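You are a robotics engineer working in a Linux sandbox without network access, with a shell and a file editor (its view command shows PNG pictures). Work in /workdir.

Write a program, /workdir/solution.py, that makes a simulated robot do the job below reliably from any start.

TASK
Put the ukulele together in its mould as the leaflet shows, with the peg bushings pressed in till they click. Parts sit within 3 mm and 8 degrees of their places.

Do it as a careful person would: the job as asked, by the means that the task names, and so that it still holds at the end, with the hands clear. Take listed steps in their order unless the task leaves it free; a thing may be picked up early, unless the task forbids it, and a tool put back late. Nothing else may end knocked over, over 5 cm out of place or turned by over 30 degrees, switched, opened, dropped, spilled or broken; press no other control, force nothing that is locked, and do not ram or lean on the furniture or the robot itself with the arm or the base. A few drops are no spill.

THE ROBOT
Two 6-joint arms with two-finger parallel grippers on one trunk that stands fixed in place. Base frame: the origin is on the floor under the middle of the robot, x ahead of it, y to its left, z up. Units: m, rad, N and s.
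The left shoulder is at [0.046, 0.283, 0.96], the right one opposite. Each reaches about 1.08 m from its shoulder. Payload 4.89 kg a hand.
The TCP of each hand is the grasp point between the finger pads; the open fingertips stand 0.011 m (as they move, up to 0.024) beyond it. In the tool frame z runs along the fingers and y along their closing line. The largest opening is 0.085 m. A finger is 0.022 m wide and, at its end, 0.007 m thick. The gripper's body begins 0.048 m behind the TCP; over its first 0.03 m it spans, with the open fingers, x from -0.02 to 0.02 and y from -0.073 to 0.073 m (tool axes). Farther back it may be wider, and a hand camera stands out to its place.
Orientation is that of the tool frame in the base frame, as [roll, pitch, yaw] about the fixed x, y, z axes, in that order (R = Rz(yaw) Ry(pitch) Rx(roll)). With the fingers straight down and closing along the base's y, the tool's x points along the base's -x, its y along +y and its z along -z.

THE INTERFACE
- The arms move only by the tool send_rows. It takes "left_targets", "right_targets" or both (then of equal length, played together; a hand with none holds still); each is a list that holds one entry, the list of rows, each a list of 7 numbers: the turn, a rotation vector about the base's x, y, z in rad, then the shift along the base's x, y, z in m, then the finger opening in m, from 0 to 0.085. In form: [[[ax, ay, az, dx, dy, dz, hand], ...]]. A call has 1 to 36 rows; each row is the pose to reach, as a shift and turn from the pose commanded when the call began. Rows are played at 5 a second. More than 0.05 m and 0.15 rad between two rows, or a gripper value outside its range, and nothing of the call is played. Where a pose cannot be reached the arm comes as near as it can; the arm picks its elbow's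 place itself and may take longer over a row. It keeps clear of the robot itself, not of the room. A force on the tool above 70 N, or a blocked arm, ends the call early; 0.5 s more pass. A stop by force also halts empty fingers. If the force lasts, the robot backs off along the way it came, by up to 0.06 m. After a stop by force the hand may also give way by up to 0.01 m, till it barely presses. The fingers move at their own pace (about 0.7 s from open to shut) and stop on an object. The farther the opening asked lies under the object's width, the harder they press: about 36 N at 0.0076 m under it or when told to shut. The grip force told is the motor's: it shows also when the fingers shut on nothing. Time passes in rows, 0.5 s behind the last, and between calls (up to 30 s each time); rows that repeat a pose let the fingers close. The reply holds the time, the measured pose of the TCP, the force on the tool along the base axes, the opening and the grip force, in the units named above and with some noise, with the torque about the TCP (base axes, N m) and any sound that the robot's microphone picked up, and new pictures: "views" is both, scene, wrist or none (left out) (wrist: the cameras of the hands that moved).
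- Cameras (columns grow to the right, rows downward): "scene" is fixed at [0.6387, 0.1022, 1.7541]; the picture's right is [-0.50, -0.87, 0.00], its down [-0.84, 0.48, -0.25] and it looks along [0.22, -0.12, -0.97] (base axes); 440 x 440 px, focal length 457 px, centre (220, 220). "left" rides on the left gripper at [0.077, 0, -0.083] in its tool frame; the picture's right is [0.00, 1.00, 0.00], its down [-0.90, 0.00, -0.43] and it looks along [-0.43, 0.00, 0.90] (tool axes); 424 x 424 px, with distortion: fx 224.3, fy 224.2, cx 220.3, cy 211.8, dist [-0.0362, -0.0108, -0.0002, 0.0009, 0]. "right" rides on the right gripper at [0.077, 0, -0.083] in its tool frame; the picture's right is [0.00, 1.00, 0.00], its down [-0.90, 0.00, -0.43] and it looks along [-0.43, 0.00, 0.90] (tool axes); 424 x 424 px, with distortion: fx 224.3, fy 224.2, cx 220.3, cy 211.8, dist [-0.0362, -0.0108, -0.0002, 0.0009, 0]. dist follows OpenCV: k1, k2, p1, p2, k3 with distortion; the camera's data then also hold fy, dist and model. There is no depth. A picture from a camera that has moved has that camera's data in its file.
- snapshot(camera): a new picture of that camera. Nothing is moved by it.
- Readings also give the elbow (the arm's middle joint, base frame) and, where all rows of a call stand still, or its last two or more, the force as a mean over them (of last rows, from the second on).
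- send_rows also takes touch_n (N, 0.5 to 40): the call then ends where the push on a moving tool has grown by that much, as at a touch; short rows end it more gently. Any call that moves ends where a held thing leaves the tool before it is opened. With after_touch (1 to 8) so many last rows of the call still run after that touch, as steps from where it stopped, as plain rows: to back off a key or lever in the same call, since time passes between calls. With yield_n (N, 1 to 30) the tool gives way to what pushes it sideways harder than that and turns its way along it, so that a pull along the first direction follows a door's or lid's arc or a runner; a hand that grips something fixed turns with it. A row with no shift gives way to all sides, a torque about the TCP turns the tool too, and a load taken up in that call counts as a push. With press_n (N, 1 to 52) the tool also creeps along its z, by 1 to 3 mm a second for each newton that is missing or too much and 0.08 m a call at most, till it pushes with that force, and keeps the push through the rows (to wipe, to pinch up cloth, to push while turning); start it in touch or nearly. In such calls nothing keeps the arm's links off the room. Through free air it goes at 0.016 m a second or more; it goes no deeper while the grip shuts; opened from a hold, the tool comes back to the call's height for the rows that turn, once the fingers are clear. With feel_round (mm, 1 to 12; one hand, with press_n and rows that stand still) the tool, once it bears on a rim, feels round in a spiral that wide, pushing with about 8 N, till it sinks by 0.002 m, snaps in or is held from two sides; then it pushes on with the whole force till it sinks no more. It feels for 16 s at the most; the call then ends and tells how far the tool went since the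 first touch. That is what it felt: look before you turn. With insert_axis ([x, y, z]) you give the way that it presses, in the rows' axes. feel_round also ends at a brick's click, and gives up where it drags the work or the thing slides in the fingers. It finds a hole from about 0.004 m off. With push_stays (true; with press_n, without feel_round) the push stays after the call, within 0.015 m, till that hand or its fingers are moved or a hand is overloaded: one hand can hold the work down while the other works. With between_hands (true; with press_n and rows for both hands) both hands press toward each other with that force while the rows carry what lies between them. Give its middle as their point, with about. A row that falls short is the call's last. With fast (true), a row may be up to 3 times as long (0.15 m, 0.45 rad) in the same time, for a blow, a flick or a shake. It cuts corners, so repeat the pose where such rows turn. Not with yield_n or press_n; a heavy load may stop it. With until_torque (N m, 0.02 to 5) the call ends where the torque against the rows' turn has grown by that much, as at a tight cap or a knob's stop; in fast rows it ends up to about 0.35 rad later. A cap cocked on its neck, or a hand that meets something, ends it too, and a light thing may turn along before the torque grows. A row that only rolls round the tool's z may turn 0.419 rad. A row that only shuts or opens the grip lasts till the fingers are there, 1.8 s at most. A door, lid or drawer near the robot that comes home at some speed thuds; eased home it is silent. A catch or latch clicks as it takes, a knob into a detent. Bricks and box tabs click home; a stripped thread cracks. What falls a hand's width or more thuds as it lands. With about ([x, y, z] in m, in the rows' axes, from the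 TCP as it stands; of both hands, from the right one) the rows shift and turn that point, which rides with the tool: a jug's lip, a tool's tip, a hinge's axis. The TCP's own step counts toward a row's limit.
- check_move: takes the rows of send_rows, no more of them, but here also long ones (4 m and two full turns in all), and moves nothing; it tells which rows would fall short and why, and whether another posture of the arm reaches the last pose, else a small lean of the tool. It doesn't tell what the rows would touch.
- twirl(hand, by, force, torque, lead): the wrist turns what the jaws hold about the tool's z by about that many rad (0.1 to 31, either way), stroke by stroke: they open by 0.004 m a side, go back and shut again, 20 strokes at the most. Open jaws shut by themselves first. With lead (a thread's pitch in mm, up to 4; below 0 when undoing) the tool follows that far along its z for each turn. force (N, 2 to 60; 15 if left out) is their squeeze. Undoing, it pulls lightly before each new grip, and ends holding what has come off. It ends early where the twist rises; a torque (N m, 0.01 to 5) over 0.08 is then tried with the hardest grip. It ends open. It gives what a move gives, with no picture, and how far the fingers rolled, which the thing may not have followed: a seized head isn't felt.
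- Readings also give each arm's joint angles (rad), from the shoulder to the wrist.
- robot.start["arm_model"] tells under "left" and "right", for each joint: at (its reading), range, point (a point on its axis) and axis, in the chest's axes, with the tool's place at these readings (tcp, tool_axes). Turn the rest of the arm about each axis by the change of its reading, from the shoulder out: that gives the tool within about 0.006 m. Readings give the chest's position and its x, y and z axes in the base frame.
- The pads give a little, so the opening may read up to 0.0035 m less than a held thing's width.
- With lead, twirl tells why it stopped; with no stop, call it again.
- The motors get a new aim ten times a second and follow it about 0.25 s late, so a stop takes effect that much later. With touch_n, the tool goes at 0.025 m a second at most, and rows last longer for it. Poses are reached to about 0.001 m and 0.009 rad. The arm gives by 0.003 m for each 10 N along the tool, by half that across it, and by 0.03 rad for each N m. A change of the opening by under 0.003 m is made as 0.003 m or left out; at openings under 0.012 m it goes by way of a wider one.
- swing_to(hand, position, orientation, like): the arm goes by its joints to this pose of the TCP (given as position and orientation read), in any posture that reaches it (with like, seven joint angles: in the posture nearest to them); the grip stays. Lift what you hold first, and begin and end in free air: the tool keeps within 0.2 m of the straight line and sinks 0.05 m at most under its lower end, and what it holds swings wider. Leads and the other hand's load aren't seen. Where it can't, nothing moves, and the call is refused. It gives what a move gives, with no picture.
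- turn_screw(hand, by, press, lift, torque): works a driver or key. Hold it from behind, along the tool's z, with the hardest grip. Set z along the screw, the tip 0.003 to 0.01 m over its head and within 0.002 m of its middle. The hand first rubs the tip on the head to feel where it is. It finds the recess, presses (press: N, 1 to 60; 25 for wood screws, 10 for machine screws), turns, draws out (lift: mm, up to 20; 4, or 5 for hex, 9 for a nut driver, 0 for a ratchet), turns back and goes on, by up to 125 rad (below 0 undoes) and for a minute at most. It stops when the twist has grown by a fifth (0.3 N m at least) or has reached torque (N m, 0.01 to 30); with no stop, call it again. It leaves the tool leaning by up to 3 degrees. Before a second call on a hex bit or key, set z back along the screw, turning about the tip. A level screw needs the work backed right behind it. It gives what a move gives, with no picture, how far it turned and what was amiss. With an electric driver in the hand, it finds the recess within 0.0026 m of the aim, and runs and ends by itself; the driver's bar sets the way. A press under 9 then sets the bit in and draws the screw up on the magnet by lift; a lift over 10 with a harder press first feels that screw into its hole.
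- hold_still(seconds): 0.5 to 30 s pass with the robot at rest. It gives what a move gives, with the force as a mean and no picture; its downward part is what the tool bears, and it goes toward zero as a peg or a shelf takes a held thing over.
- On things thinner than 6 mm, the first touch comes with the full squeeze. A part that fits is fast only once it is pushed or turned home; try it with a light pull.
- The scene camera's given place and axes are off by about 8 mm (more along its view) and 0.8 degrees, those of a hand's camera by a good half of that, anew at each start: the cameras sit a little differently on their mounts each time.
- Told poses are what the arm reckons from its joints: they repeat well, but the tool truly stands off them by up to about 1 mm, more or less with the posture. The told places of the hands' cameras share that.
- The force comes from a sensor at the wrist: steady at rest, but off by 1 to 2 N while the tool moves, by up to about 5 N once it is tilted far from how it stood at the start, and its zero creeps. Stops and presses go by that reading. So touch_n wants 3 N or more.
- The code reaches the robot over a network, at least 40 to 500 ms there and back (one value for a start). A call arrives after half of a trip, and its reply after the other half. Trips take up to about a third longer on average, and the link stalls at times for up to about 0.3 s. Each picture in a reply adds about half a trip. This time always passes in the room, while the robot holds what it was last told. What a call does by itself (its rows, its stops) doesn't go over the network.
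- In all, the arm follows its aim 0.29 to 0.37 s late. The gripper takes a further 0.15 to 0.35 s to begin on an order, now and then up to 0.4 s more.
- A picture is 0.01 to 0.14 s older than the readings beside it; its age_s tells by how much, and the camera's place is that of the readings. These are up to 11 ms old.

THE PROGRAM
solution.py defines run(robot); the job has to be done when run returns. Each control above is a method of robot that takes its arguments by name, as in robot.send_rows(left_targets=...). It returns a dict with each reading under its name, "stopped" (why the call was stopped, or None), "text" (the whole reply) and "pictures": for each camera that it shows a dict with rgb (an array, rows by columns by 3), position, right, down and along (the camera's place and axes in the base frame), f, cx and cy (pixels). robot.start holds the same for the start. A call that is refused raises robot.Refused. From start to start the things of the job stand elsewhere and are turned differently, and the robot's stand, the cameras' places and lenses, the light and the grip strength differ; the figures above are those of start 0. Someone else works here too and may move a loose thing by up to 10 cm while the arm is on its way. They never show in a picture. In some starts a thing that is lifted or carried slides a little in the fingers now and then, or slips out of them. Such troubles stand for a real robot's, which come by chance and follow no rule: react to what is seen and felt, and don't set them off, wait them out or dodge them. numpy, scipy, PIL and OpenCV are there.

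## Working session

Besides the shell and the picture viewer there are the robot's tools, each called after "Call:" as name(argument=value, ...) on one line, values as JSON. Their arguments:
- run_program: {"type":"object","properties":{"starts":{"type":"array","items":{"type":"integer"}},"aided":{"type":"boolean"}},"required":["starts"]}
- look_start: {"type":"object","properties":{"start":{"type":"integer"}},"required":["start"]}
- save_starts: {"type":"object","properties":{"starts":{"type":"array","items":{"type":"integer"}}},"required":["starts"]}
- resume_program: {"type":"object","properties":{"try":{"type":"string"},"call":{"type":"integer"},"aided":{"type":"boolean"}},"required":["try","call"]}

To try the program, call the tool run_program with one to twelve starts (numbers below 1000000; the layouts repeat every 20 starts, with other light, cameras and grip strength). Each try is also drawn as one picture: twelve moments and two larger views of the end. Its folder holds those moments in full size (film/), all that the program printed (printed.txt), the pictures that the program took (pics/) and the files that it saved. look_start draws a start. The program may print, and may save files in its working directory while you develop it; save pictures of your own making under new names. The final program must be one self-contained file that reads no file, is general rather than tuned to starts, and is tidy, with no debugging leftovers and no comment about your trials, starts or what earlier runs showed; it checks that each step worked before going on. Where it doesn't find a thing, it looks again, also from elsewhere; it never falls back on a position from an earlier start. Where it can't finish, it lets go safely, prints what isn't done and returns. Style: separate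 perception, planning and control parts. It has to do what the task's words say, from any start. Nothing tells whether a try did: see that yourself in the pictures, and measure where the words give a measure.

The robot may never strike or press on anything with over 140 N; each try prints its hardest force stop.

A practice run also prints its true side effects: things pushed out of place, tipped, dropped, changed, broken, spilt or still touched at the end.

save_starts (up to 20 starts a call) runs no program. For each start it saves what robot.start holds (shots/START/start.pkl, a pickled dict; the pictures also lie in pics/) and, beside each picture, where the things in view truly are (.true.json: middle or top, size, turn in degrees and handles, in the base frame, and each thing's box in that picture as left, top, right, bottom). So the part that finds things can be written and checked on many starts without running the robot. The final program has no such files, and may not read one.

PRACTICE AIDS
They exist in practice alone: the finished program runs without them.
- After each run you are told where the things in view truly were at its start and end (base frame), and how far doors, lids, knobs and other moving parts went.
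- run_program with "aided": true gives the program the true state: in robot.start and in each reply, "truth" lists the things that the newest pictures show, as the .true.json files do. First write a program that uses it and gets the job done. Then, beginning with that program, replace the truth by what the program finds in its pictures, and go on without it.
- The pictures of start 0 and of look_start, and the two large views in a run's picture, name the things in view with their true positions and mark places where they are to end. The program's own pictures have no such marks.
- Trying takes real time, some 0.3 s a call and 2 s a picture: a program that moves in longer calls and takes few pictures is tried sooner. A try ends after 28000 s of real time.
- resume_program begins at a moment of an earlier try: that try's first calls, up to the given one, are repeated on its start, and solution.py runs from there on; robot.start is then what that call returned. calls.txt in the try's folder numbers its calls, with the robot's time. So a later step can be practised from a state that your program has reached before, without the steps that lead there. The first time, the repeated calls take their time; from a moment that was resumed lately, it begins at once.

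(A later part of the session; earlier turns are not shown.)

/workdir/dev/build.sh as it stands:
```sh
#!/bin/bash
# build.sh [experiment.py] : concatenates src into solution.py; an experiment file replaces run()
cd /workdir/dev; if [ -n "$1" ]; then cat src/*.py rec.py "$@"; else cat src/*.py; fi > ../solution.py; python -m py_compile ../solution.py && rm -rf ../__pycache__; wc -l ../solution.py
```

```bash
cd /workdir/dev; cat src/g_search.py src/s_arm.py; cat fc.py cs.py
```

```text
def refit(shape, pose, pivot, pictures, prior, spans=(4, 2.5, 1.5, 1.5), start=None):
    """Moves the pose about the pivot's axes till the shape lies on its edges in the pictures."""
    local = pivot.inv @ pose
    views = [(picture, shape, lambda twist, eye=picture.camera.inv: eye @ pivot.nudged(twist) @ local)
             for picture in pictures]
    fit = fit_edges(views, prior, spans, start)
    return pivot.nudged(fit.values) @ local, fit


def sureness(across, up, tilt, yaw):
    """A prior for refit, from millimetres and degrees."""
    return np.array([across * MM, across * MM, up * MM, tilt * DEG, tilt * DEG, yaw * DEG])


class Chart:
    """The edges of some pictures, laid onto level planes over a rectangle of the bench."""

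    def __init__(self, pictures, low, high, grain):
        self.pictures, self.grain = pictures, grain
        xs, ys = (np.arange(a, b, grain) for a, b in zip(low[:2], high[:2]))
        self.cells = np.stack(np.meshgrid(xs, ys), -1)

    def plane(self, level):
        """Each picture's log colours on this plane, with how well it sees each cell."""
        coarse = np.dstack([self.cells[::4, ::4], np.full(self.cells[::4, ::4].shape[:2], level)])
        for picture in self.pictures:
            sight = picture.camera.p - coarse
            maps = np.dstack([picture.project(coarse), unit(sight)[..., 2] ** 4]).astype(np.float32)
            maps = cv2.warpAffine(maps, np.array([[4.0, 0, 0], [0, 4, 0]]), self.cells.shape[1::-1],
                                  borderMode=cv2.BORDER_REPLICATE)
            weight = picture.shows(maps[..., :2]) * maps[..., 2]
            if weight.any():
                blur = 0.4 * self.grain * picture.focal[0] / max(sight[0, 0, 2], 0.03)
                yield picture.sample(cv2.GaussianBlur(picture.log, (0, 0), blur), maps[..., :2]), weight

    def slope(self, level, tint):
        """The direction in which the tint falls off on this plane, of length near 1 at an edge.

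        Without a tint either side of an edge may be the lighter, so the direction's angle is doubled.
        """
        total, weights = np.zeros((2, *self.cells.shape[:2]), np.float32), 0.02
        for colours, weight in self.plane(level):
            x, y = (cv2.Sobel(colours, cv2.CV_32F, *way, scale=-1 / 8) for way in ((1, 0), (0, 1)))
            if any(tint):
                fall, faint = np.array([x, y]) @ np.float32(tint), 0.025
            else:
                fall, faint = np.array([x * x - y * y, 2 * x * y]) @ np.ones(3, np.float32), 0.004
            total += fall * (weight / (np.hypot(*fall) + faint))
            weights = weights + weight
        return total / weights


def balanced(edges):
    """A choice of the edges, with shares such that a part's ends count as much as its sides."""
    main = np.linalg.eigh(edges.outward.T @ edges.outward)[1][:, 2]
    is_side = np.abs(edges.outward @ main) > 0.7
    groups = [np.flatnonzero(member) for member in (is_side, ~is_side)]
    groups = [group[::len(group) // 40 + 1] for group in groups]
    shares = [np.full(len(group), 0.5 / max(len(group), 1)) for group in groups]
    return edges.only(np.concatenate(groups)), np.concatenate(shares)


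class Search:
    """Looks for a part whose middle lies between two corners. Edges of 'earlier' pictures don't count."""

    def __init__(self, pictures, kind, low, high, earlier=()):
        self.kind, self.grain = kind, kind.grain * MM
        self.pad = int(kind.radius / self.grain) + 2
        corners = np.subtract(low, self.pad * self.grain), np.add(high, self.pad * self.grain)
        self.now, self.before = (Chart(group, *corners, self.grain) for group in (pictures, earlier))
        self.slopes = {}

    def slope(self, z, tint):
        key = round(z / 0.003) * 0.003, tuple(tint)
        if key not in self.slopes:
            self.slopes[key] = self.now.slope(*key) - self.before.slope(*key)
        return self.slopes[key]

    def best(self, stances, count=1, yaws=None, anyhow=False):
        """The likeliest poses, with their scores.

        A stance is a pose of the part with its middle over the origin; it is tried at the given
        yaws, else at all. With 'anyhow' the part may lie on any ground.
        """
        kind, pad = self.kind, self.pad
        rows, columns = np.array(self.now.cells.shape[:2]) - 2 * pad
        best, choice, tried = np.full((rows, columns), -1, np.float32), np.zeros((rows, columns), int), []
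        for stance in stances:
            edges = (kind.look(stance) if anyhow else kind.shape)(stance.inv(stance.p * Z + Z))
            edges, shares = balanced(edges.only(edges.tint.any(1) | anyhow))
            points, angles = stance(edges.point), np.arctan2(*(edges.outward @ stance.R.T).T[1::-1])
            slopes = [self.slope(z, tint) for z, tint in zip(points[:, 2], edges.tint)]
            arm = np.hypot(*points[:, :2].T).max()
            span = 2 * np.pi / (kind.turns or 1) if stance.tilt < 0.1 else 2 * np.pi
            is_round = arm < 0.008 and abs(stance.R[2, 2]) > 0.9
            for yaw in np.arange(0, span, span if is_round else 1.4 * self.grain / arm) if yaws is None else yaws:
                spin, normals = Pose.level((0, 0, 0), yaw), shares * np.exp(1j * (angles + yaw) * (1 + anyhow))
                score = np.zeros((rows, columns), np.float32)
                for (i, j, _), normal, slope in zip(np.rint(spin(points) / self.grain).astype(int) + pad, normals, slopes):
                    cv2.scaleAdd(slope[0, j:j + rows, i:i + columns], normal.real, score, score)
                    cv2.scaleAdd(slope[1, j:j + rows, i:i + columns], normal.imag, score, score)
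                choice[score > best] = len(tried)
                np.maximum(best, score, out=best)
                tried.append(spin @ stance)
        found = []
        for _ in range(count):
            row, column = np.unravel_index(best.argmax(), best.shape)
            place = self.now.cells[row + pad, column + pad]
            found.append((float(best[row, column]), tried[choice[row, column]].shifted(np.r_[place, 0])))
            cv2.circle(best, (int(column), int(row)), int(min(kind.radius, 0.009) / self.grain) + 1, -1, -1)
        return found


def standing(kind, height, R=np.eye(3)):
    """The stance of a part that is turned by R and rests at this height."""
    return Pose(np.r_[-(R @ kind.middle)[:2], height - (kind.corners @ R[2]).min()], R)


def pivot_of(kind, pose):
    """Level axes at the part's middle."""
    return Pose.level(pose(kind.middle), bearing(pose.R[:, 1]) - np.pi / 2)


def find_mould(scene):
    """The pose of the mould, roughly, from the scene camera's picture."""
    eye, along = scene.camera.p, scene.camera.R[:, 2]
    found = []
    for height in np.arange(0.55, 0.96, 0.05):
        middle = eye + along * (height - eye[2]) / along[2]
        found += Search([scene], HOLLOW, middle - 0.4, middle + 0.4).best([standing(HOLLOW, height)])
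    pose = max(found, key=lambda entry: entry[0])[1]
    ray = unit(pose(HOLLOW.middle) - eye)
    tries = [pose.shifted(ray * step) for step in np.arange(-0.06, 0.061, 0.02)]
    fits = [refit(MOULD.shape, start, pivot_of(HOLLOW, start), [scene], sureness(15, 20, 0, 3), (3, 2, 1.5, 1))
            for start in tries]
    return max(fits, key=lambda entry: entry[1].match)


# ======================================================================================
# Control
# ======================================================================================

class Trouble(Exception):
    """A step did not go as planned."""


class Arm:
    """One arm with its gripper and camera. If it 'holds' a part, 'held_at' is the pose at which it last had it."""

    def __init__(self, robot, side):
        self.robot, self.side = robot, side
        self.offset = np.zeros(3)
        self.model = Kinematics(robot.start, side)
        self.read(robot.start)
        self.mount = self.told_mount = self.pose.inv @ told_pose(robot.start["pictures"][side])
        self.aim, self.asked = self.pose, min(self.opening, WIDEST)
        self.holds, self.held_at, self.free_moves = False, self.pose, 0
        self.dice = np.random.default_rng(0)

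    def correct(self, offset):
        """Adds the offset to all readings, so that both arms agree on where things are."""
        self.offset = self.offset + offset
        self.pose, self.aim = self.pose.shifted(offset), self.aim.shifted(offset)

    def read(self, reply):
        R = Rotation.from_euler("xyz", reply[f"{self.side}_orientation"]).as_matrix()
        self.pose = Pose(reply[f"{self.side}_position"] + self.offset, R)
        self.opening = reply[f"{self.side}_gripper_width"]
        self.force = np.array(reply[f"{self.side}_force"])
        self.reply = reply

    def play(self, poses, **options):
        """Sends the poses as rows. Returns why the arm stopped early, or None."""
        for first in range(0, len(poses), 36):
            part = poses[first:first + 36]
            rows = [[*map(float, turn_vector(pose.R @ self.aim.R.T)), *map(float, pose.p - self.aim.p),
                     float(self.asked)] for pose in part]
            try:
                self.read(self.robot.send_rows(**{f"{self.side}_targets": [rows]}, **options))
            except self.robot.Refused as refusal:
                raise Trouble(f"a move was refused: {refusal}") from refusal
            stopped = self.reply["stopped"]
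            if not stopped and "out of reach" in self.reply["text"] and self.pose.apart(part[-1])[0] > 3 * MM:
                stopped = "the arm fell short"
            if stopped and "row's line" in stopped:
                way = unit(part[-1].p - self.aim.p)
                self.aim = self.aim.shifted(way * (way @ (self.pose.p - self.aim.p)))
            else:
                self.aim = self.pose if stopped or "press_n" in options else part[-1]
            if stopped or "press_n" in options:
                self.free_moves = 0
            is_parted = "left the tool" in (stopped or "")
            if is_parted or self.opening > 1.2 * MM:
                self.held_at = self.pose
            if self.holds and (is_parted or self.opening < 1.2 * MM):
                self.holds = False
                raise Trouble("the part slipped out of the fingers")
            if is_parted:
                nearest = np.argmin([np.dot(self.pose.apart(pose), (1, 0.3)) for pose in part])
                return self.play(poses[first + nearest:], **options)
            if stopped:
                return stopped
        return None

    def move(self, poses, rest=1):
        """Moves through free air. Where the arm comes to rest shows what it truly aims at."""
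        stopped = self.play(poses + poses[-1:] * rest)
        if stopped:
            raise Trouble(stopped)
        distance, angle = self.aim.apart(self.pose)
        self.free_moves = 1 if distance > 1.3 * MM or angle > 0.7 * DEG else min(self.free_moves + 1, 8)
        self.aim = self.aim.toward(self.pose, 1 / self.free_moves)

    def go(self, target, pace=0.03):
        self.move(straight(self.aim, target, pace))

    def sidle(self, target):
        """Goes to a pose near by: up, across and down."""
        level = max(self.aim.p[2], target.p[2])
        first, last = self.aim.at_height(level), target.at_height(level)
        rise = straight(self.aim, first, 0.008) + [first] if level > self.aim.p[2] + MM else []
        sink = [last] + straight(last, target, 0.012) if level > target.p[2] + 3 * MM else [target]
        self.move(rise + straight(first, last, 0.02) + sink)

    def bulk(self, load=()):
        """Points on the hand, as wide as it is and as it will be, and on what it holds."""
        openings = {round(self.opening / MM), round(max(self.asked, self.opening * bool(len(load))) / MM)}
        return np.concatenate([*(part for opening in openings for part in hand_cloud(opening)),
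                               np.reshape(load, (-1, 3))])

    def fly(self, target, relief):
        """Takes the empty hand to the target, well over everything."""
        self.move(high_route(self.model, relief, self.aim, target, self.bulk()))

    def settle(self, target, keys, play, along=None):
        """Brings the keys, points in the tool frame, within play of their places, seen from above.

        The motors stop anywhere within half a millimetre of their aim, so the arm steps aside
        and back till it stops well. With 'along', only the miss in that direction counts.
        """
        counted = np.diag([1.0, 1, 0]) if along is None else np.outer(along, along)
        for attempt in range(8):
            misses = (self.pose(keys) - target(keys)) @ counted
            allowed = play * (1 + attempt / 8)
            if np.linalg.norm(misses, axis=1).max() < allowed:
                return
            if np.linalg.norm(misses - misses.mean(0), axis=1).max() > 0.55 * allowed:
                spin = -np.sign(self.model.posture(target)[5]) * self.dice.uniform(0.015, 0.03)
                self.move([Pose(target.p, turn(Z * spin) @ target.R), target], rest=0)
            else:
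                aim = Pose(target(keys).mean(0) - self.pose.R @ keys.mean(0), self.aim.R)
                aside = heading(self.dice.uniform(0, 2 * np.pi)) if along is None else along * self.dice.choice((-1, 1))
                self.move([aim.shifted(aside * self.dice.uniform(1.5, 2.5) * MM), aim], rest=0)

    def feel(self, step, force=3.0, pace=0.004):
        """Moves by step till the tool meets something. Returns whether it did."""
        stopped = self.play(straight(self.aim, self.aim.shifted(step), pace), touch_n=force)
        if stopped and "as much as was asked" not in stopped:
            raise Trouble(stopped)
        return bool(stopped)

    def push(self, force, rows, end=None):
        """Presses straight down for so many rows, and meanwhile turns to the end pose. Returns what was heard."""
        end = (end or self.aim).at_height(self.aim.p[2])
        self.play([self.aim.toward(end, (k + 1) / rows) for k in range(rows)], press_n=force, insert_axis=[0, 0, -1])
        self.aim = end.at_height(self.pose.p[2])
        return self.reply.get("heard") or ""

    def ease_off(self):
        """Takes back a push, which leaves the arm aiming deeper than it stands."""
        self.push(1, 9)

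    def feel_round(self, width_mm, force=8.0):
        """Searches for a hole from where the tool bears on its rim."""
        self.play([self.aim] * 2, press_n=force, feel_round=width_mm, insert_axis=[0, 0, -1])

    def fingers(self, opening):
        self.asked, self.holds = float(np.clip(opening, 0, WIDEST)), self.holds and not opening
        self.play([self.aim] * 2)

    def loosen(self):
        """Opens the fingers just enough to let go."""
        self.fingers(max(self.opening + RELEASE_GAP, 0.012))

    def look(self):
        shot = self.robot.snapshot(camera=self.side)["pictures"][self.side]
        self.pose = told_pose(shot).shifted(self.offset) @ self.told_mount.inv
        picture = Picture(shot, None, self.pose, self.opening)
        picture.aim(self.mount)
        return picture
# finder cases from logs
exec(open('/workdir/dev/cs.py').read())
import time
NAMES={'bridge pin':PIN,'ukulele neck':NECK,'string nut':NUT}
def kind_of(t):
    return NAMES.get(t['name']) or next((k for k in KINDS.values() if k.name in t['name'] and k.pinches),None)
def add_stands(b):
    for t in list(b.things):
        if t.kind.stand and not b.homes and not any(o.kind is t.kind.stand for o in b.things): b.things.append(Thing(t.kind.stand,Pose.level(np.r_[t.middle[:2],b.floor],b.mould.yaw),True))
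def strays(pattern,maxw=.0):
    for d in sorted(glob.glob(f'/workdir/runs/{pattern}')):
        st,log=pickle.load(open(d+'/log.pkl','rb')); states=[(pickle.load(open(f,'rb'))[0],f) for f in sorted(glob.glob(d+'/state*.pkl'))]
        job0=loadjob(states[0][1]); add_stands(job0.bench); G={}
        ks=[k for k,e in enumerate(log) if e[0]=='snapshot']
        for k in ks[10:]:
            w=[x[2][log[k][1]['camera']+'_gripper_width'] for x in log[:k] if x[0]!='snapshot'][-1]
            if w<.08: continue
            for t in log[k][2].get('truth',[]):
                kind=kind_of(t)
                if kind and kind.pinches:
                    c=np.array(t['centre'])
                    if min(np.linalg.norm(o.middle-c) for o in job0.bench.things+[Thing(kind,Pose())] if o.kind is kind)<.0055: continue
                    if c[2]>.78 and t['tilt']<2 and abs(c[0]-.96)<.025: continue
                    G.setdefault((kind.name,tuple(c),t['yaw'],t['tilt']),[]).append(k)
        for (name,c,yaw,tilt),kk in G.items():
            c=np.array(c); P=[]
            for p in sorted([logpic(job0,log,k) for k in kk],key=lambda p:-p.view_of(c)):
                if p.view_of(c) and all(np.linalg.norm(p.camera.p-q.camera.p)>.04 for q in P) and len(P)<3: P.append(p)
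            if len(P)<2: continue
            kind=KINDS[name]; job=loadjob([f for n,f in states if n<=kk[0]][-1]); b=job.bench
            album=[logpic(job0,log,k) for k in ks[:10]]
            own=sorted([t for t in job0.bench.things if t.kind is kind],key=lambda t:np.linalg.norm(t.middle-c))[:1]
            for p in album:
                for t in own: p.hide(t.pose,kind.pieces)
            own=sorted(b.of_kind(kind,False),key=lambda t:np.linalg.norm(t.middle-c))[:1]
            b.things=[t for t in b.things if t not in own]
            b.album=album
            yield d.split('start')[-1]+':%d'%kk[0],kind,P,b,album,c,yaw,tilt
def shot(p,kind,pose,c):
    return zoom(p,c,max(24,kind.radius*1.2e3),216,marks=[(kind.look(pose),pose)] if pose else [])
if __name__=='__main__':
    ims=[];names=[]; rng=np.random.default_rng(0)
    for n,kind,P,b,album,c,yaw,tilt in strays(sys.argv[1]):
        if (kind in BRACES)!=(sys.argv[2]=='b'): continue
        if len(sys.argv)>3 and n not in sys.argv[3:]: continue
        t0=time.time(); st=[x for x in STEPS if x.kind is kind][0]; sc,th=best_find(P,kind,b,c+rng.uniform(-.03,.03,3),b.mould@st.seat if st.host is MOULD else Pose(),.11); r=th and th.pose
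        print(n,kind.name,len(P),'tilt',tilt,'->',r and ((r(kind.middle)-c)*1e3).round(1),r and round(np.degrees(r.tilt)),round(sc,2),'%.0fs'%(time.time()-t0),flush=True)
        ims.append(shot(P[0],kind,r,c)); names.append(n)
    tile(ims,'a'+sys.argv[2],W=1300,names=names)
exec(open('/workdir/dev/tk.py').read())
_r=open('/workdir/dev/rec.py').read()
exec(_r[_r.index('class Recorder'):_r.index('FITS = []')]); exec(_r[_r.index('def gd('):_r.index('_fit = Job.fit')])
def loadjob(fn):
    n,o=pickle.load(open(fn,'rb')); return unpack(o,None)
STEPS=leaflet()
def thaw(o,log):
    if isinstance(o,tuple) and o and isinstance(o[0],str):
        if o[0]=='#pic':
            r=log[o[1]][2]; d=list(r['pictures'].values())[0]; p=Picture(d,unpack(o[2],None),unpack(o[3],None),o[4]); p.clear=np.unpackbits(o[5])[:424*424].reshape(424,424).copy(); p.truth=r.get('truth',[]); p.call=o[1]; return p
        if o[0]=='#step': return [s for s in STEPS if s.kind.name==o[1] and np.allclose(s.place,o[2],atol=1.5)][0]
    if isinstance(o,list): return [thaw(v,log) for v in o]
    return unpack(o,None)
def cases(pattern,name,steps,first=False):
    for d in sorted(glob.glob(f'/workdir/runs/{pattern}')):
        C=[c for c in pickle.load(open(d+'/cases.pkl','rb')) if c[0]==name and c[1] in steps]
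        if first: C=[c for i,c in enumerate(C) if i==0 or C[i-1][1]!=c[1]]
        if C:
            log=pickle.load(open(d+'/log.pkl','rb'))[1]
            for c in C: yield d.split('start')[-1]+':%d'%c[1],thaw(c[2],log),unpack(c[3],None)
def logpic(job,log,k):
    """snapshot k of a log as a calibrated picture"""
    m,kw,r=log[k]; s=kw['camera']; a=job.arms[s]; d=r['pictures'][s]
    w=[x[2][s+'_gripper_width'] for x in log[:k] if x[0]!='snapshot'][-1]
    p=Picture(d,None,told_pose(d).shifted(a.offset)@a.told_mount.inv,w); p.aim(a.mount); p.truth=r.get('truth',[]); p.call=k; return p
```

```bash
cd /workdir/dev; ./build.sh x3.py; cat ../runs/041_start144/trace.txt | cut -c1-220 | head -70; cat tk.py | head -60
```

```text
2968 ../solution.py
missing []
STEP 0 short brace call 21 t 41.4 cpu 35 MB 236
   relocate [-0.11  0.27 -0.17 -0.93  0.25  0.13] m0.92 a0.93 n296
  shove short brace [1008.7  115.6  744.8] yaw-182.6 up[0. 0. 1.] lean34 az8 [ 10.21 120.05   0.32] call 27
   feel 3.0 asked -12.0 went [  0.3  -0.1 -10.1] True F [1.1 1.6 2. ] w 0.0
   found 0.98 short brace [1005.1  136.8  745. ] yaw-184.1 up[0. 0. 1.] False TRUTH [([1006.0, 136.0, 746.0], -4.0, 0)] around [1018.74  235.5   744.82] cpu 5 call 38
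   relocate [-0.06  0.26 -0.46 -0.26  1.73 -0.66] m0.87 a0.83 n297
  shove short brace [1005.1  136.6  744.5] yaw-184.1 up[-0.  0.  1.] lean29 az8 [ 12.4  119.72  -0.03] call 43
   feel 3.0 asked -12.0 went [ -0.2   0.1 -12.2] False F [0.7 0.9 1.6] w 0.0
   found 0.93 short brace [1002.1  154.   744.7] yaw-184.0 up[0. 0. 1.] False TRUTH [([1003.0, 153.0, 746.0], -4.0, 0)] around [1018.01  256.45  744.51] cpu 6 call 54
   relocate [-0.1   0.1  -0.13  0.42 -3.37  0.41] m0.87 a0.74 n292
  shove short brace [1002.2  153.9  744.6] yaw-184.0 up[0.01 0.   1.  ] lean22 az-15 [ 10.62 118.1   -0.43] call 59
   feel 3.0 asked -12.0 went [  0.1  -0.1 -12.2] False F [0.8 0.5 1.2] w 0.0
   found 0.54 short brace [1006.6  200.3  745.2] yaw9.1 up[-0.  0.  1.] True TRUTH [([999.0, 199.0, 746.0], 0.0, 0)] around [1012.89  271.78  744.59] cpu 5 call 70
   found 0.54 short brace [1006.   200.7  760.8] yaw8.9 up[-0.06 -0.25  0.97] True TRUTH [([999.0, 199.0, 746.0], 0.0, 0)] around [1012.89  271.78  744.59] cpu 8 call 70
   found 0.50 short brace [1006.4  200.1  745.1] yaw9.5 up[-0. -0.  1.] True TRUTH [([999.0, 199.0, 746.0], 0.0, 0)] around [997.36 200.07 745.14] cpu 4 call 98
   found 0.56 short brace [999.3 201.  762.2] yaw2.1 up[-0.1  -0.3   0.95] True TRUTH [([999.0, 199.0, 746.0], 0.0, 0)] around [997.36 200.07 745.14] cpu 7 call 98
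   found 0.59 short brace [994.7 199.5 750.7] yaw-0.0 up[-0.8  0.  -0.6] True TRUTH [([999.0, 199.0, 746.0], 0.0, 0)] around [997.36 200.07 749.49] cpu 7 call 104
   found 0.54 short brace [999.6 201.4 762. ] yaw2.1 up[-0.1  -0.3   0.95] True TRUTH [([999.0, 199.0, 746.0], 0.0, 0)] around [997.36 200.07 749.49] cpu 11 call 104
   found 0.35 short brace [ 946.4 -245.   757.1] yaw89.9 up[ 0. -0.  1.] True TRUTH [([1065.0, 115.0, 754.0], 0.0, 0)] around [ 959.36 -233.93  812.14] cpu 5 call 111
   found 0.40 short brace [ 962.8 -233.   809.4] yaw-92.2 up[-0.  0.  1.] True TRUTH [([1065.0, 115.0, 754.0], 0.0, 0)] around [ 959.36 -233.93  812.14] cpu 9 call 111
   found 0.34 short brace [ 925.5 -219.1  757.1] yaw84.7 up[-0.  0.  1.] True TRUTH [([1065.0, 115.0, 754.0], 0.0, 0)] around [ 899.36 -241.93  818.84] cpu 5 call 117
   found 0.36 short brace [ 923.4 -219.3  825.7] yaw87.5 up[ 0.09 -0.1   0.99] True TRUTH [([1065.0, 115.0, 754.0], 0.0, 0)] around [ 899.36 -241.93  818.84] cpu 7 call 117
   relocate [-0.3  -0.23  0.68  0.26 -1.6   0.65] m0.63 a0.61 n286
  shove short brace [994.4 199.3 751.4] yaw0.0 up[-0.8  0.  -0.6] lean17 az-30 [ 1.5  71.12 -0.43] call 123
   feel 3.0 asked -12.0 went [ -0.1  -0.4 -11.7] False F [0.8 0.4 0.6] w 0.0
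   found 0.50 short brace [999.4 199.6 756.9] yaw-179.9 up[0. 0. 1.] True TRUTH [([999.0, 199.0, 746.0], 0.0, 0)] around [995.78 270.29 751.4 ] cpu 8 call 134
   found 0.48 short brace [999.4 199.6 756.9] yaw-179.9 up[0. 0. 1.] True TRUTH [([999.0, 199.0, 746.0], 0.0, 0)] around [995.78 270.29 751.4 ] cpu 15 call 134
   found 0.54 short brace [999.4 198.3 756.8] yaw-180.0 up[0. 0. 1.] True TRUTH [([999.0, 199.0, 746.0], 0.0, 0)] around [997.36 200.07 745.14] cpu 6 call 162
   found 0.60 short brace [999.5 201.1 762.5] yaw2.1 up[-0.1  -0.31  0.95] True TRUTH [([999.0, 199.0, 746.0], 0.0, 0)] around [997.36 200.07 745.14] cpu 9 call 162
   found 0.65 short brace [994.5 199.6 750.3] yaw0.0 up[-0.8 -0.  -0.6] True TRUTH [([999.0, 199.0, 746.0], 0.0, 0)] around [997.36 200.07 749.49] cpu 7 call 168
   found 0.53 short brace [999.8 196.1 770.2] yaw-183.6 up[ 0.23 -0.42  0.88] True TRUTH [([999.0, 199.0, 746.0], 0.0, 0)] around [997.36 200.07 749.49] cpu 10 call 168
   found 0.45 short brace [ 961.7 -238.2  808.5] yaw-90.1 up[-1. -0.  0.] True TRUTH [([1065.0, 115.0, 754.0], 0.0, 0)] around [ 959.36 -233.93  812.14] cpu 6 call 175
   found 0.42 short brace [ 958.4 -240.7  809.8] yaw-84.7 up[ 0. -0.  1.] True TRUTH [([1065.0, 115.0, 754.0], 0.0, 0)] around [ 959.36 -233.93  812.14] cpu 9 call 175
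   found 0.41 short brace [ 958.5 -235.4  809.5] yaw90.0 up[0. 0. 1.] True TRUTH [([1065.0, 115.0, 754.0], 0.0, 0)] around [ 959.36 -235.93  816.49] cpu 5 call 181
   found 0.37 short brace [ 961.8 -235.4  809.4] yaw-90.0 up[-0.  0.  1.] True TRUTH [([1065.0, 115.0, 754.0], 0.0, 0)] around [ 959.36 -235.93  816.49] cpu 9 call 181
   relocate [-0.08 -0.55  0.6   4.08 -0.72 -0.55] m0.61 a0.58 n284
  shove short brace [994.4 199.  750.9] yaw-0.0 up[-0.8  0.  -0.6] lean15 az-30 [ 1.16 75.35 -0.36] call 187
   feel 3.0 asked -12.0 went [  0.2   0.  -12.9] False F [1.1 0.  0.6] w 0.0
   found 0.47 short brace [996.2 200.  754.7] yaw-180.0 up[-1.  0.  0.] True TRUTH [([999.0, 199.0, 746.0], 0.0, 0)] around [995.63 274.43 750.92] cpu 8 call 198
   found 0.48 short brace [996.2 199.9 754.6] yaw-180.0 up[-1.  0.  0.] True TRUTH [([999.0, 199.0, 746.0], 0.0, 0)] around [995.63 274.43 750.92] cpu 13 call 198
   found 0.47 short brace [996.1 200.4 754.7] yaw-0.2 up[-1. -0. -0.] True TRUTH [([999.0, 199.0, 746.0], 0.0, 0)] around [997.36 200.07 745.14] cpu 5 call 226
   found 0.50 short brace [991.7 192.7 773.9] yaw-173.6 up[ 0.06 -0.51  0.86] True TRUTH [([999.0, 199.0, 746.0], 0.0, 0)] around [997.36 200.07 745.14] cpu 7 call 226
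   found 0.51 short brace [996.2 200.3 754.7] yaw-0.3 up[-1. -0. -0.] True TRUTH [([999.0, 199.0, 746.0], 0.0, 0)] around [997.36 200.07 749.49] cpu 4 call 232
   found 0.62 short brace [999.6 201.4 762.3] yaw2.2 up[-0.11 -0.31  0.94] True TRUTH [([999.0, 199.0, 746.0], 0.0, 0)] around [997.36 200.07 749.49] cpu 6 call 232
   found 0.40 short brace [ 961.  -237.7  808.4] yaw-90.1 up[-1.  0.  0.] True TRUTH [([1065.0, 115.0, 754.0], 0.0, 0)] around [ 959.36 -233.93  812.14] cpu 4 call 239
   found 0.42 short brace [ 962.8 -235.4  809.7] yaw-90.1 up[0. 0. 1.] True TRUTH [([1065.0, 115.0, 754.0], 0.0, 0)] around [ 959.36 -233.93  812.14] cpu 6 call 239
   found 0.42 short brace [ 922.5 -232.1  810.9] yaw90.0 up[-0. -0.  1.] True TRUTH [([1065.0, 115.0, 754.0], 0.0, 0)] around [ 897.36 -241.93  818.84] cpu 4 call 245
   found 0.35 short brace [ 921.  -232.   810.8] yaw89.9 up[-0. -0.  1.] True TRUTH [([1065.0, 115.0, 754.0], 0.0, 0)] around [ 897.36 -241.93  818.84] cpu 6 call 245
   relocate [ 0.31  0.18 -0.05  0.19  0.93 11.8 ] m0.32 a0.57 n269
PRINT short brace: the short brace has moved
   fingers 12.0 12.0 F [ 1.3 -0.2  1. ]
   found 0.57 short brace [1062.3  169.8  745.2] yaw-264.9 up[-0. -0.  1.] True TRUTH [([1065.0, 115.0, 754.0], 0.0, 0)] around [999.57 201.4  762.3 ] cpu 5 call 260
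   found 0.57 short brace [1001.2  199.7  745.1] yaw4.1 up[-0.  0.  1.] True TRUTH [([999.0, 199.0, 746.0], 0.0, 0)] around [999.57 201.4  762.3 ] cpu 9 call 260
   found 0.46 short brace [1006.3  200.2  745.1] yaw9.6 up[0. 0. 1.] True TRUTH [([999.0, 199.0, 746.0], 0.0, 0)] around [997.36 200.07 745.14] cpu 4 call 288
   found 0.59 short brace [999.4 201.2 762.3] yaw2.1 up[-0.1  -0.31  0.95] True TRUTH [([999.0, 199.0, 746.0], 0.0, 0)] around [997.36 200.07 745.14] cpu 6 call 288
   found 0.54 short brace [996.1 200.5 754.7] yaw-0.1 up[-1.  0. -0.] True TRUTH [([999.0, 199.0, 746.0], 0.0, 0)] around [997.36 200.07 749.49] cpu 4 call 294
   found 0.57 short brace [999.2 201.2 761.8] yaw2.0 up[-0.12 -0.31  0.94] True TRUTH [([999.0, 199.0, 746.0], 0.0, 0)] around [997.36 200.07 749.49] cpu 6 call 294
   found 0.42 short brace [ 958.4 -235.7  809.4] yaw90.0 up[ 0. -0.  1.] True TRUTH [([1065.0, 115.0, 754.0], 0.0, 0)] around [ 959.36 -235.93  816.49] cpu 4 call 301
   found 0.43 short brace [ 960.  -237.6  806. ] yaw-90.0 up[-1.  0. -0.] True TRUTH [([1065.0, 115.0, 754.0], 0.0, 0)] around [ 959.36 -235.93  816.49] cpu 6 call 301
   found 0.40 short brace [ 923.6 -232.3  810.3] yaw-270.0 up[-0. -0.  1.] True TRUTH [([1065.0, 115.0, 754.0], 0.0, 0)] around [ 899.36 -241.93  818.84] cpu 4 call 307
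   found 0.36 short brace [ 920.  -233.3  807.1] yaw89.5 up[-1.  0.  0.] True TRUTH [([1065.0, 115.0, 754.0], 0.0, 0)] around [ 899.36 -241.93  818.84] cpu 6 call 307
   relocate [ 0.35 -0.13  0.    1.07  2.04  9.94] m0.35 a0.51 n269
PRINT short brace: the short brace has moved
   fingers 12.0 12.0 F [ 1.1 -0.3  0.9]
   found 0.56 short brace [995.8 198.8 752.9] yaw-0.7 up[-0.99  0.11 -0.11] True TRUTH [([999.0, 199.0, 746.0], 0.0, 0)] around [999.44 201.23 762.29] cpu 5 call 322
   found 0.60 short brace [1001.4  201.3  760.5] yaw2.1 up[ 0.21 -0.29  0.93] True TRUTH [([999.0, 199.0, 746.0], 0.0, 0)] around [999.44 201.23 762.29] cpu 10 call 322
   found 0.54 short brace [999.2 200.8 756.6] yaw-180.1 up[0. 0. 1.] True TRUTH [([999.0, 199.0, 746.0], 0.0, 0)] around [997.36 200.07 745.14] cpu 4 call 350
   found 0.74 short brace [998.5 198.9 756.3] yaw-181.3 up[ 0.15 -0.21  0.97] True TRUTH [([999.0, 199.0, 746.0], 0.0, 0)] around [997.36 200.07 745.14] cpu 6 call 350
   relocate [ -0.43   0.35  -0.48  -0.5   -2.3  -14.13] m0.38 a0.59 n300
# dev toolkit
import sys,os,pickle,glob
for f in sorted(glob.glob('/workdir/dev/src/*.py')): exec(compile(open(f).read(),f,'exec'))
from PIL import Image,ImageDraw
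np.set_printoptions(suppress=True,linewidth=200,precision=2)
def told(pic):
    u,_,v=np.linalg.svd(np.array([pic['right'],pic['down'],pic['along']]).T); return Pose(pic['position'],u@v)
def overlay(pic,items,scale=4,pad=15,size=None,gamma=.8):
    """items: (shape, placed in camera frame)"""
    A=[]
    for shape,placed in items:
        e=shape(placed.inv.p); e=e.only(pic.shows(pic.pixels(placed(e.point))))
        if len(e.point)==0: continue
        at,n=pic.normals(e,placed); off,w=pic.find_edges(at,n,e.tint,1.5); A.append((at,(abs(off)<.8)&(w>.2)))
    at=np.concatenate([a for a,_ in A]) if A else np.array([[0,0],[423,423.]]); ok=np.concatenate([a for _,a in A]) if A else np.zeros(2,bool)
    lo=np.maximum(at.min(0)-pad,0).astype(int); hi=np.minimum(at.max(0)+pad,pic.rgb.shape[0]).astype(int)
    if size: scale=size/(hi-lo).max()
    im=Image.fromarray((255*(pic.rgb/255)**gamma).astype(np.uint8)).crop((*lo,*hi)); im=im.resize((int(im.width*scale),int(im.height*scale)),Image.BICUBIC); d=ImageDraw.Draw(im)
    for p,o in zip((at-lo+.5)*scale,ok): d.ellipse([p[0]-1,p[1]-1,p[0]+1,p[1]+1],fill=(0,255,255) if o else (255,0,255))
    return im
def tile(ims,out,W=1320,names=None):
    x=y=h=0; pos=[]
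    for i in ims:
        if x+i.width>W and x>0: x=0;y+=h;h=0
        pos.append((x,y)); x+=i.width; h=max(h,i.height)
    M=Image.new('RGB',(W,y+h))
    for k,(i,p) in enumerate(zip(ims,pos)):
        M.paste(i,p)
        if names: ImageDraw.Draw(M).text((p[0]+2,p[1]+2),str(names[k]),fill=(255,255,0))
    M.save(f'/workdir/v/{out}.png')
def survey():
    G=pickle.load(open('/workdir/dev/g2.pkl','rb')); P={}
    for s,fn in {'0':'004_start0','21':'010_start21','0b':'005_start0'}.items():
        for e in pickle.load(open(f'/workdir/runs/{fn}/log.pkl','rb')):
            m=CAMERA_MOUNT.nudged(G['mounts'][s.rstrip('b'),e['hand']]); t=told(e['pic'])@CAMERA_MOUNT.inv; n=(s,e['name'])
            if n in G['cams']: t=Pose(*G['cams'][n])@m.inv
            P[s+e['name']]=Picture(e['pic'],t@m,t,e['w'])
    return P,{k:Pose(*v) for k,v in G['poses'].items()}
def zoom(p,point,mm=30,size=330,gamma=.7,marks=()):
    c=p.project(np.array(point,float)); r=mm*MM*p.focal[0]/p.camera.inv(np.array(point,float))[2]; s=size/(2*r)
    M=np.array([[s,0,size/2-s*c[0]],[0,s,size/2-s*c[1]]]); o=cv2.warpAffine(p.rgb,M,(size,size),flags=cv2.INTER_CUBIC)
    im=Image.fromarray((255*(np.clip(o,0,255)/255)**gamma).astype(np.uint8)); d=ImageDraw.Draw(im)
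    for shape,pose in marks:
        e=shape(pose.inv(p.camera.p))
        if len(e.point):
            for u in p.project(pose(e.point))@M[:,:2].T+M[:,2]: d.ellipse([u[0]-.8,u[1]-.8,u[0]+.8,u[1]+.8],fill='cyan')
    return im
def orthoview(p,pose,z,u0,u1,v0,v1,res=.1,step=5,gamma=.6,plane='xy'):
    U,V=np.meshgrid(np.arange(u0,u1,res),np.arange(v0,v1,res)); P=pose(np.stack([U,V,0*U+z] if plane=='xy' else [U,0*U+z,-V] if plane=='xz' else [0*U+z,U,-V],-1)*MM)
    o=cv2.remap(p.rgb,p.project(P).astype(np.float32),None,cv2.INTER_CUBIC)
    im=Image.fromarray((255*(np.clip(o,0,255)/255)**gamma).astype(np.uint8)); d=ImageDraw.Draw(im)
    for u in range(-300,300,step):
        d.text(((u-u0)/res-8,14),str(u),fill='yellow'); d.text((0,(u-v0)/res-5),str(u),fill='yellow')
        for v in range(-100,100,step):
            x,y=(u-u0)/res,(v-v0)/res; d.line([x-2,y,x+2,y],fill='cyan'); d.line([x,y-2,x,y+2],fill='cyan')
    return im
def dimfit(make,D,inst,sig={},psig=(1,1,.1,1,1,1),spans=(3,2,1.5,1.5),hide=True):
    """inst: [(pose,[pictures])]; fits dims and poses by nearest model point"""
    keys=list(D); n=len(keys); v=np.zeros(n+6*len(inst)); s=np.r_[[sig.get(k,2.) for k in keys],np.tile(psig,len(inst))]
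    dd=lambda v:{k:D[k]+v[i] for i,k in enumerate(keys)}; po=lambda v,i:inst[i][0].nudged(v[n+6*i:n+6*i+6]*MM)
```

```bash
cd /workdir/dev; sed -n 1,215p src/e_kit.py
```

```text
@dataclass(eq=False)
class Pinch:
    """Where a part may be held (mm). Without a closing line it is round and any will do.

    'depth' is how far below the point the fingers reach, 'gap' how much wider they come.
    A part is put in only by a pinch that holds it 'steady'. In the fingers it is best
    seen at 'sight' degrees from its upright.
    """
    point: tuple
    closing: np.ndarray | None
    width: float
    depth: float = 0.0
    gap: float = 9.0
    cost: float = 0.0
    steady: bool = True
    sight: float = 0.0


@dataclass(eq=False)
class Kind:
    """The drawing of a part, with its underside at z = 0.

    'rests' are the heights (mm) above the bench at which it may stand, 'pocket' is how deep it
    stands in the tray, 'turns' the number of ways round that it fits (0: any) and 'grain' the
    mesh (mm) on which it is searched. 'slant' is how far (degrees) it may lie from level,
    and 'likeness' the share of its edges that has to show. It is laid out on its 'stand'.
    'falls' are the turns by which it may fall over; then it is held by its 'side_pinches'.
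    'in_hand', 'bare' and 'fallen' are its looks between the fingers, out of its pocket and on its side.
    """
    name: str
    shape: Shape
    pieces: list
    pinches: list = field(default_factory=list)
    rests: tuple = (0,)
    pocket: float = 0.0
    turns: int = 1
    grain: float = 3.0
    slant: float = 0.1
    likeness: float = 0.5
    stand: "Kind | None" = None
    falls: tuple = ()
    side_pinches: list = field(default_factory=list)
    in_hand: Shape | None = None
    bare: Shape | None = None
    fallen: Shape | None = None

    def __post_init__(self):
        self.corners = np.concatenate(self.pieces)
        self.middle = (self.corners.min(0) + self.corners.max(0)) / 2
        self.radius = np.linalg.norm(self.corners - self.middle, axis=1).max()
        self.lies = [turn(vector) for vector in (0 * Z, *self.falls)]
        self.is_round = any(pinch.closing is None for pinch in self.pinches)
        self.is_long = self.radius > 0.05

    def look(self, pose):
        """The edges that the part shows in this pose, whatever it lies on."""
        if pose.tilt < 0.7:
            return (self.bare or self.shape).on_any_ground
        return (self.fallen or Shape(Silhouette(self.pieces, EITHER, self.grain))).on_any_ground


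def mirrored(points):
    return np.r_[points, np.asarray(points)[::-1] * (1, -1)]


# The mould, the body, the soundboard and the neck share their x and y: x runs from the neck
# joint toward the tail.
WAIST = np.array([(0.55, 0), (0.71, 15), (1.87, 31.88), (4.93, 42.54), (12.63, 53.31), (25.27, 61.23),
                  (42, 64.15), (59.9, 61.59), (77.88, 55.55), (94.01, 52.26), (110.41, 55.45),
                  (130.38, 66.26), (152.04, 77.89), (178, 82.15), (202.09, 77.72), (220.28, 65.27),
                  (232.86, 46.37), (239.81, 22.25), (240.28, 0)]) * (1, -1)
HEAD = np.array([(-289.14, 0), (-285.5, 10.18), (-281.48, 20), (-276.96, 25.92), (-266, 28.06),
                 (-240, 27.83), (-217.96, 26.29), (-209.62, 24.26), (-204.59, 20)]) * (1, -1)
PEG_PLACES = [(x, y) for x in (-260.8, -223.85) for y in (15, -15)]
NOTCHES = [(42.88, 61), (178.81, 79)]
BRACE_SECTION = (7, 11.7)
NECK_DOWELS = (-170.62, -14.66)
PIN_ROW = (21, 7, -7, -21)
BOARD, NEST, REST, RIM = 12, 37.1, 51.7, 64.3
NECK_TOP, HEAD_TOP, BRIDGE_TOP = 52.1, 49.25, 8.5


def draw_mould():
    side, lining, inner = curve(WAIST, 3.0), curve(WAIST, 2.0), curve(WAIST, 7.5)
    outlines = [box(x, y, 16.5, 7.05, NEST, DARKER) for x, y in PEG_PLACES]
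    outlines += [
        box(-242.33, 0, 77.2, 60.5, NEST, LIGHTER, pitch=5, margin=4),
        Outline([(23.5, -45), (23.5, 45)], RIM, LIGHTER, closed=False, pitch=4),
        Outline([(227.5, 35), (227.5, -35)], RIM, LIGHTER, closed=False, pitch=4),
        *both_sides([(12.7, 0), (12.7, -9.7), (0, -7)], RIM, LIGHTER, pitch=1.5, margin=1.5)]
    for stretch in (lining[4:21], lining[25:60], lining[64:]):
        outlines += both_sides(stretch, RIM, LIGHTER, pitch=99)
    for x, y in NOTCHES:
        for cheek in ([(x - 3.75, -y), (x - 3.75, 4 - y)], [(x + 3.75, 4 - y), (x + 3.75, -y)]):
            outlines += both_sides(cheek, RIM, LIGHTER, pitch=1, margin=0.5)
    pieces = [block(-158, 0, 274, 71, 0, BOARD),
              prism(mirrored([(-21, -35), (-13, -84), (128, -94), (257, -94)]), 0, BOARD),
              block(-242.33, 0, 77.2, 60.5, BOARD, NEST), block(-159, 0, 24, 32, BOARD, REST),
              prism(mirrored(side[side[:, 0] < 24]), BOARD, RIM),
              prism(mirrored(side[side[:, 0] > 227]), BOARD, RIM)]
    for y in (-1, 1):
        pieces += [prism(np.r_[side[k:k + 5], inner[k:k + 5]] * (1, y), BOARD, RIM) for k in range(16, 80, 4)]
        pieces += [turned((7, BOARD), (7, 74), x=x, y=y * out) for x, out in ((11.5, 58), (95, 56.5), (221, 72))]
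    return Kind("mould", Shape(*outlines), pieces)


def draw_base_board():
    """What shows of the mould beside the neck."""
    return Shape(*both_sides([(-195, -35.2), (-23, -35.2)], BOARD, PALER, facing="none", pitch=4),
                 *both_sides([(-20.5, -40), (-14, -80)], BOARD, PALER, facing="none"),
                 *both_sides([(-11, -84.2), (20, -84.2)], BOARD, PALER, facing="none", pitch=3))


def draw_hollow():
    """The open body as it shows from afar: red inside its pale lining."""
    inner = curve(WAIST, 7.5, 36)
    inner = mirrored(inner[(inner[:, 0] > 23.5) & (inner[:, 0] < 228)])
    return Kind("body", Shape(Outline(inner, RIM, REDDER, pitch=9)), [prism(inner, 0, RIM)], grain=4)


def stand_pieces(span, length, height):
    """Two rails and the low bar that joins them."""
    return [block(x, 0, 10, length, 0, height) for x in (-span / 2, span / 2)] + [block(0, 0, span - 10, 18, 0, 4)]


def draw_soundboard():
    side = curve(WAIST)
    shape = Shape(ring(82.8, 0, 43.3, 2.5, DARKER, count=40),
                  *[ring(164.3, y, 4.8, 2.5, DARKER, count=10) for y in PIN_ROW],
                  *both_sides(side[3:], 2.5, LIGHTER, pitch=99, facing="none"),
                  *both_sides([(13.4, 0), (13.4, -10.56), (0, -7.75)], 2.5, LIGHTER, pitch=2, margin=1.5, facing="none"))
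    hole = np.array([82.8, 0])
    sectors = [np.r_[side[a:b + 1:3], side[[b]], hole + 21.5 * unit(side[[a, b]] - hole)]
               for a, b in ((0, 18), (18, 36), (36, 57), (57, 89))]
    pieces = [prism(sector * (1, y), 0, 2.5) for sector in sectors for y in (-1, 1)]

    def across_hole(places, cost, steady):
        spans = hole - mirrored(side[places])
        return [Pinch((*(hole - span / 2 - 10.5 * unit(span)), 1.25), np.r_[unit(span), 0], np.linalg.norm(span) - 21,
                      8, 12, cost, steady) for span in spans]

    pinches = across_hole(slice(8, 12), 0, True) + across_hole(slice(14, 48, 5), 5, False)
    riser = Kind("riser", Shape(), [piece - 4 * MM * X for piece in stand_pieces(147, 84, 12)])
    return Kind("soundboard", shape, pieces, pinches, rests=(12, 0), stand=riser)


def dowel(x, y, foot):
    """A round-topped locating pin."""
    sections = [(3 * np.cos(angle), foot + 3.2 + 1.5 * np.sin(angle)) for angle in (0, 0.4, 0.8, 1.2, 1.5)]
    return Silhouette([turned((3, foot), *sections, x=x, y=y)], -REDDER, 0.8)


def draw_neck_top():
    """What the fretboard is lined up with."""
    return Shape(*[dowel(x, 0, NECK_TOP) for x in NECK_DOWELS],
                 *both_sides([(-190, -18.08), (-5, -22.4)], NECK_TOP, REDDER, facing="none", pitch=8))


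def draw_neck():
    head = curve(HEAD, count=30)
    shape = Shape(*[ring(x, y, 8.3, HEAD_TOP, DARKER) for x, y in PEG_PLACES],
                  *[dowel(x, 0, NECK_TOP) for x in NECK_DOWELS],
                  *both_sides([(-190, -18.06), (0, -22.54), (0, -6), (12.07, -8.5), (12.07, 0)], NECK_TOP, REDDER,
                              facing="none", pitch=3),
                  *both_sides(head, HEAD_TOP, REDDER, facing="none", pitch=99))
    pieces = [prism(mirrored(head[::3]), 37, HEAD_TOP), block(-197.3, 0, 3.6, 35, NECK_TOP, NECK_TOP + 3),
              prism(mirrored([(-205, -18), (0, -22.54)]), 32, NECK_TOP),
              block(-20, 0, 40, 43, 0, NECK_TOP), block(6, 0, 12, 17, 0, NECK_TOP)]
    pinches = [Pinch((x, 0, NECK_TOP - 6), Y, 45 + x * 0.047, 10, 14) for x in (-115, -100)]
    cradle = [block(-21.5, 0, 24, 66, 0, 37), *[block(-21.5, y, 24, 11, 0, 46) for y in (-27.5, 27.5)]]
    return Kind("neck", shape, pieces, pinches, slant=0.4, stand=Kind("cradle", Shape(), cradle))


def draw_fretboard():
    corners = mirrored([(-114.5, -17.96), (114.5, -23.51)])
    shape = Shape(Outline(corners, 4.7, REDDER, facing="none", pitch=4),
                  *[ring(x, 0, 4.6, 4.7, LIGHTER, count=10) for x in (-35.67, -6.63, 31.15, 81.22)],
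                  *[ring(x, 0, 3.5, 4.7, DARKER, count=8) for x in (-95.3, 60.68)])
    pinches = [Pinch((x, 0, 3), Y, 41.5 + x * 0.048, 3.2, 12, abs(x) / 40) for x in (0, -20, 20)]
    marks = np.linspace(*corners[:2], 9)
    slices = [prism(mirrored(marks[k:k + 2]), 0, 5) for k in range(8)]
    return Kind("fretboard", shape, slices, pinches, rests=(12, 0), grain=2,
                stand=Kind("riser", Shape(), stand_pieces(140, 29, 12)))


def draw_bridge():
    body = block(0, 0, 24, 70, 0, BRIDGE_TOP)
    shape = Shape(Silhouette([body], REDDER, 2.5), box(-6, 0, 3.53, 50.7, BRIDGE_TOP, DARKER, pitch=3),
                  *[ring(5.55, y, 5.1, BRIDGE_TOP, DARKER - REDDER, count=10) for y in PIN_ROW],
                  *[ring(0, y, 3.5, BRIDGE_TOP, DARKER - REDDER, count=8) for y in (-30, 30)])
    pinches = [Pinch((0, 0, 5.5), X, 24, 4.2), Pinch((0, 0, 5.5), Y, 70, 4.2)]
    return Kind("bridge", shape, [body], pinches, rests=(0, 14), grain=1.5, falls=(Y * np.pi / 2, -Y * np.pi / 2, Y * np.pi),
                side_pinches=[Pinch((x, 0, 4.25), Y, 70, steady=False) for x in (-8, 0, 8)])


def draw_bar(name, width, length, height, pinch):
    body = block(0, 0, width, length, 0, height)
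    return Kind(name, Shape(Silhouette([body], PALER, width / 2.5)), [body], [pinch], rests=(11, 0), pocket=3, turns=2,
                grain=1.2, falls=(Y * np.pi / 2,), in_hand=Shape(Silhouette([body], EITHER, width / 8)),
                side_pinches=[Pinch((0, 0, height - 3), Y, length, steady=False)])


def draw_brace(name, length):
    width, height = BRACE_SECTION
    body = block(0, 0, width, length, 0, height)
    sides = np.array([X, -X, Z, -Z])
    faces = [Silhouette([body[(body - body.mean(0)) @ side > 0]], PALER, 2.5) for side in sides]

    def nearest_face(eye):
        return faces[np.argmax(sides @ eye)](eye)

    places = [y for y in np.arange(-60, 61, 10) if abs(y) < length / 2 - 12]
    pinches = [Pinch((0, y, z), closing, across, depth, cost=abs(y) / 20, steady=abs(y) < 25)
```

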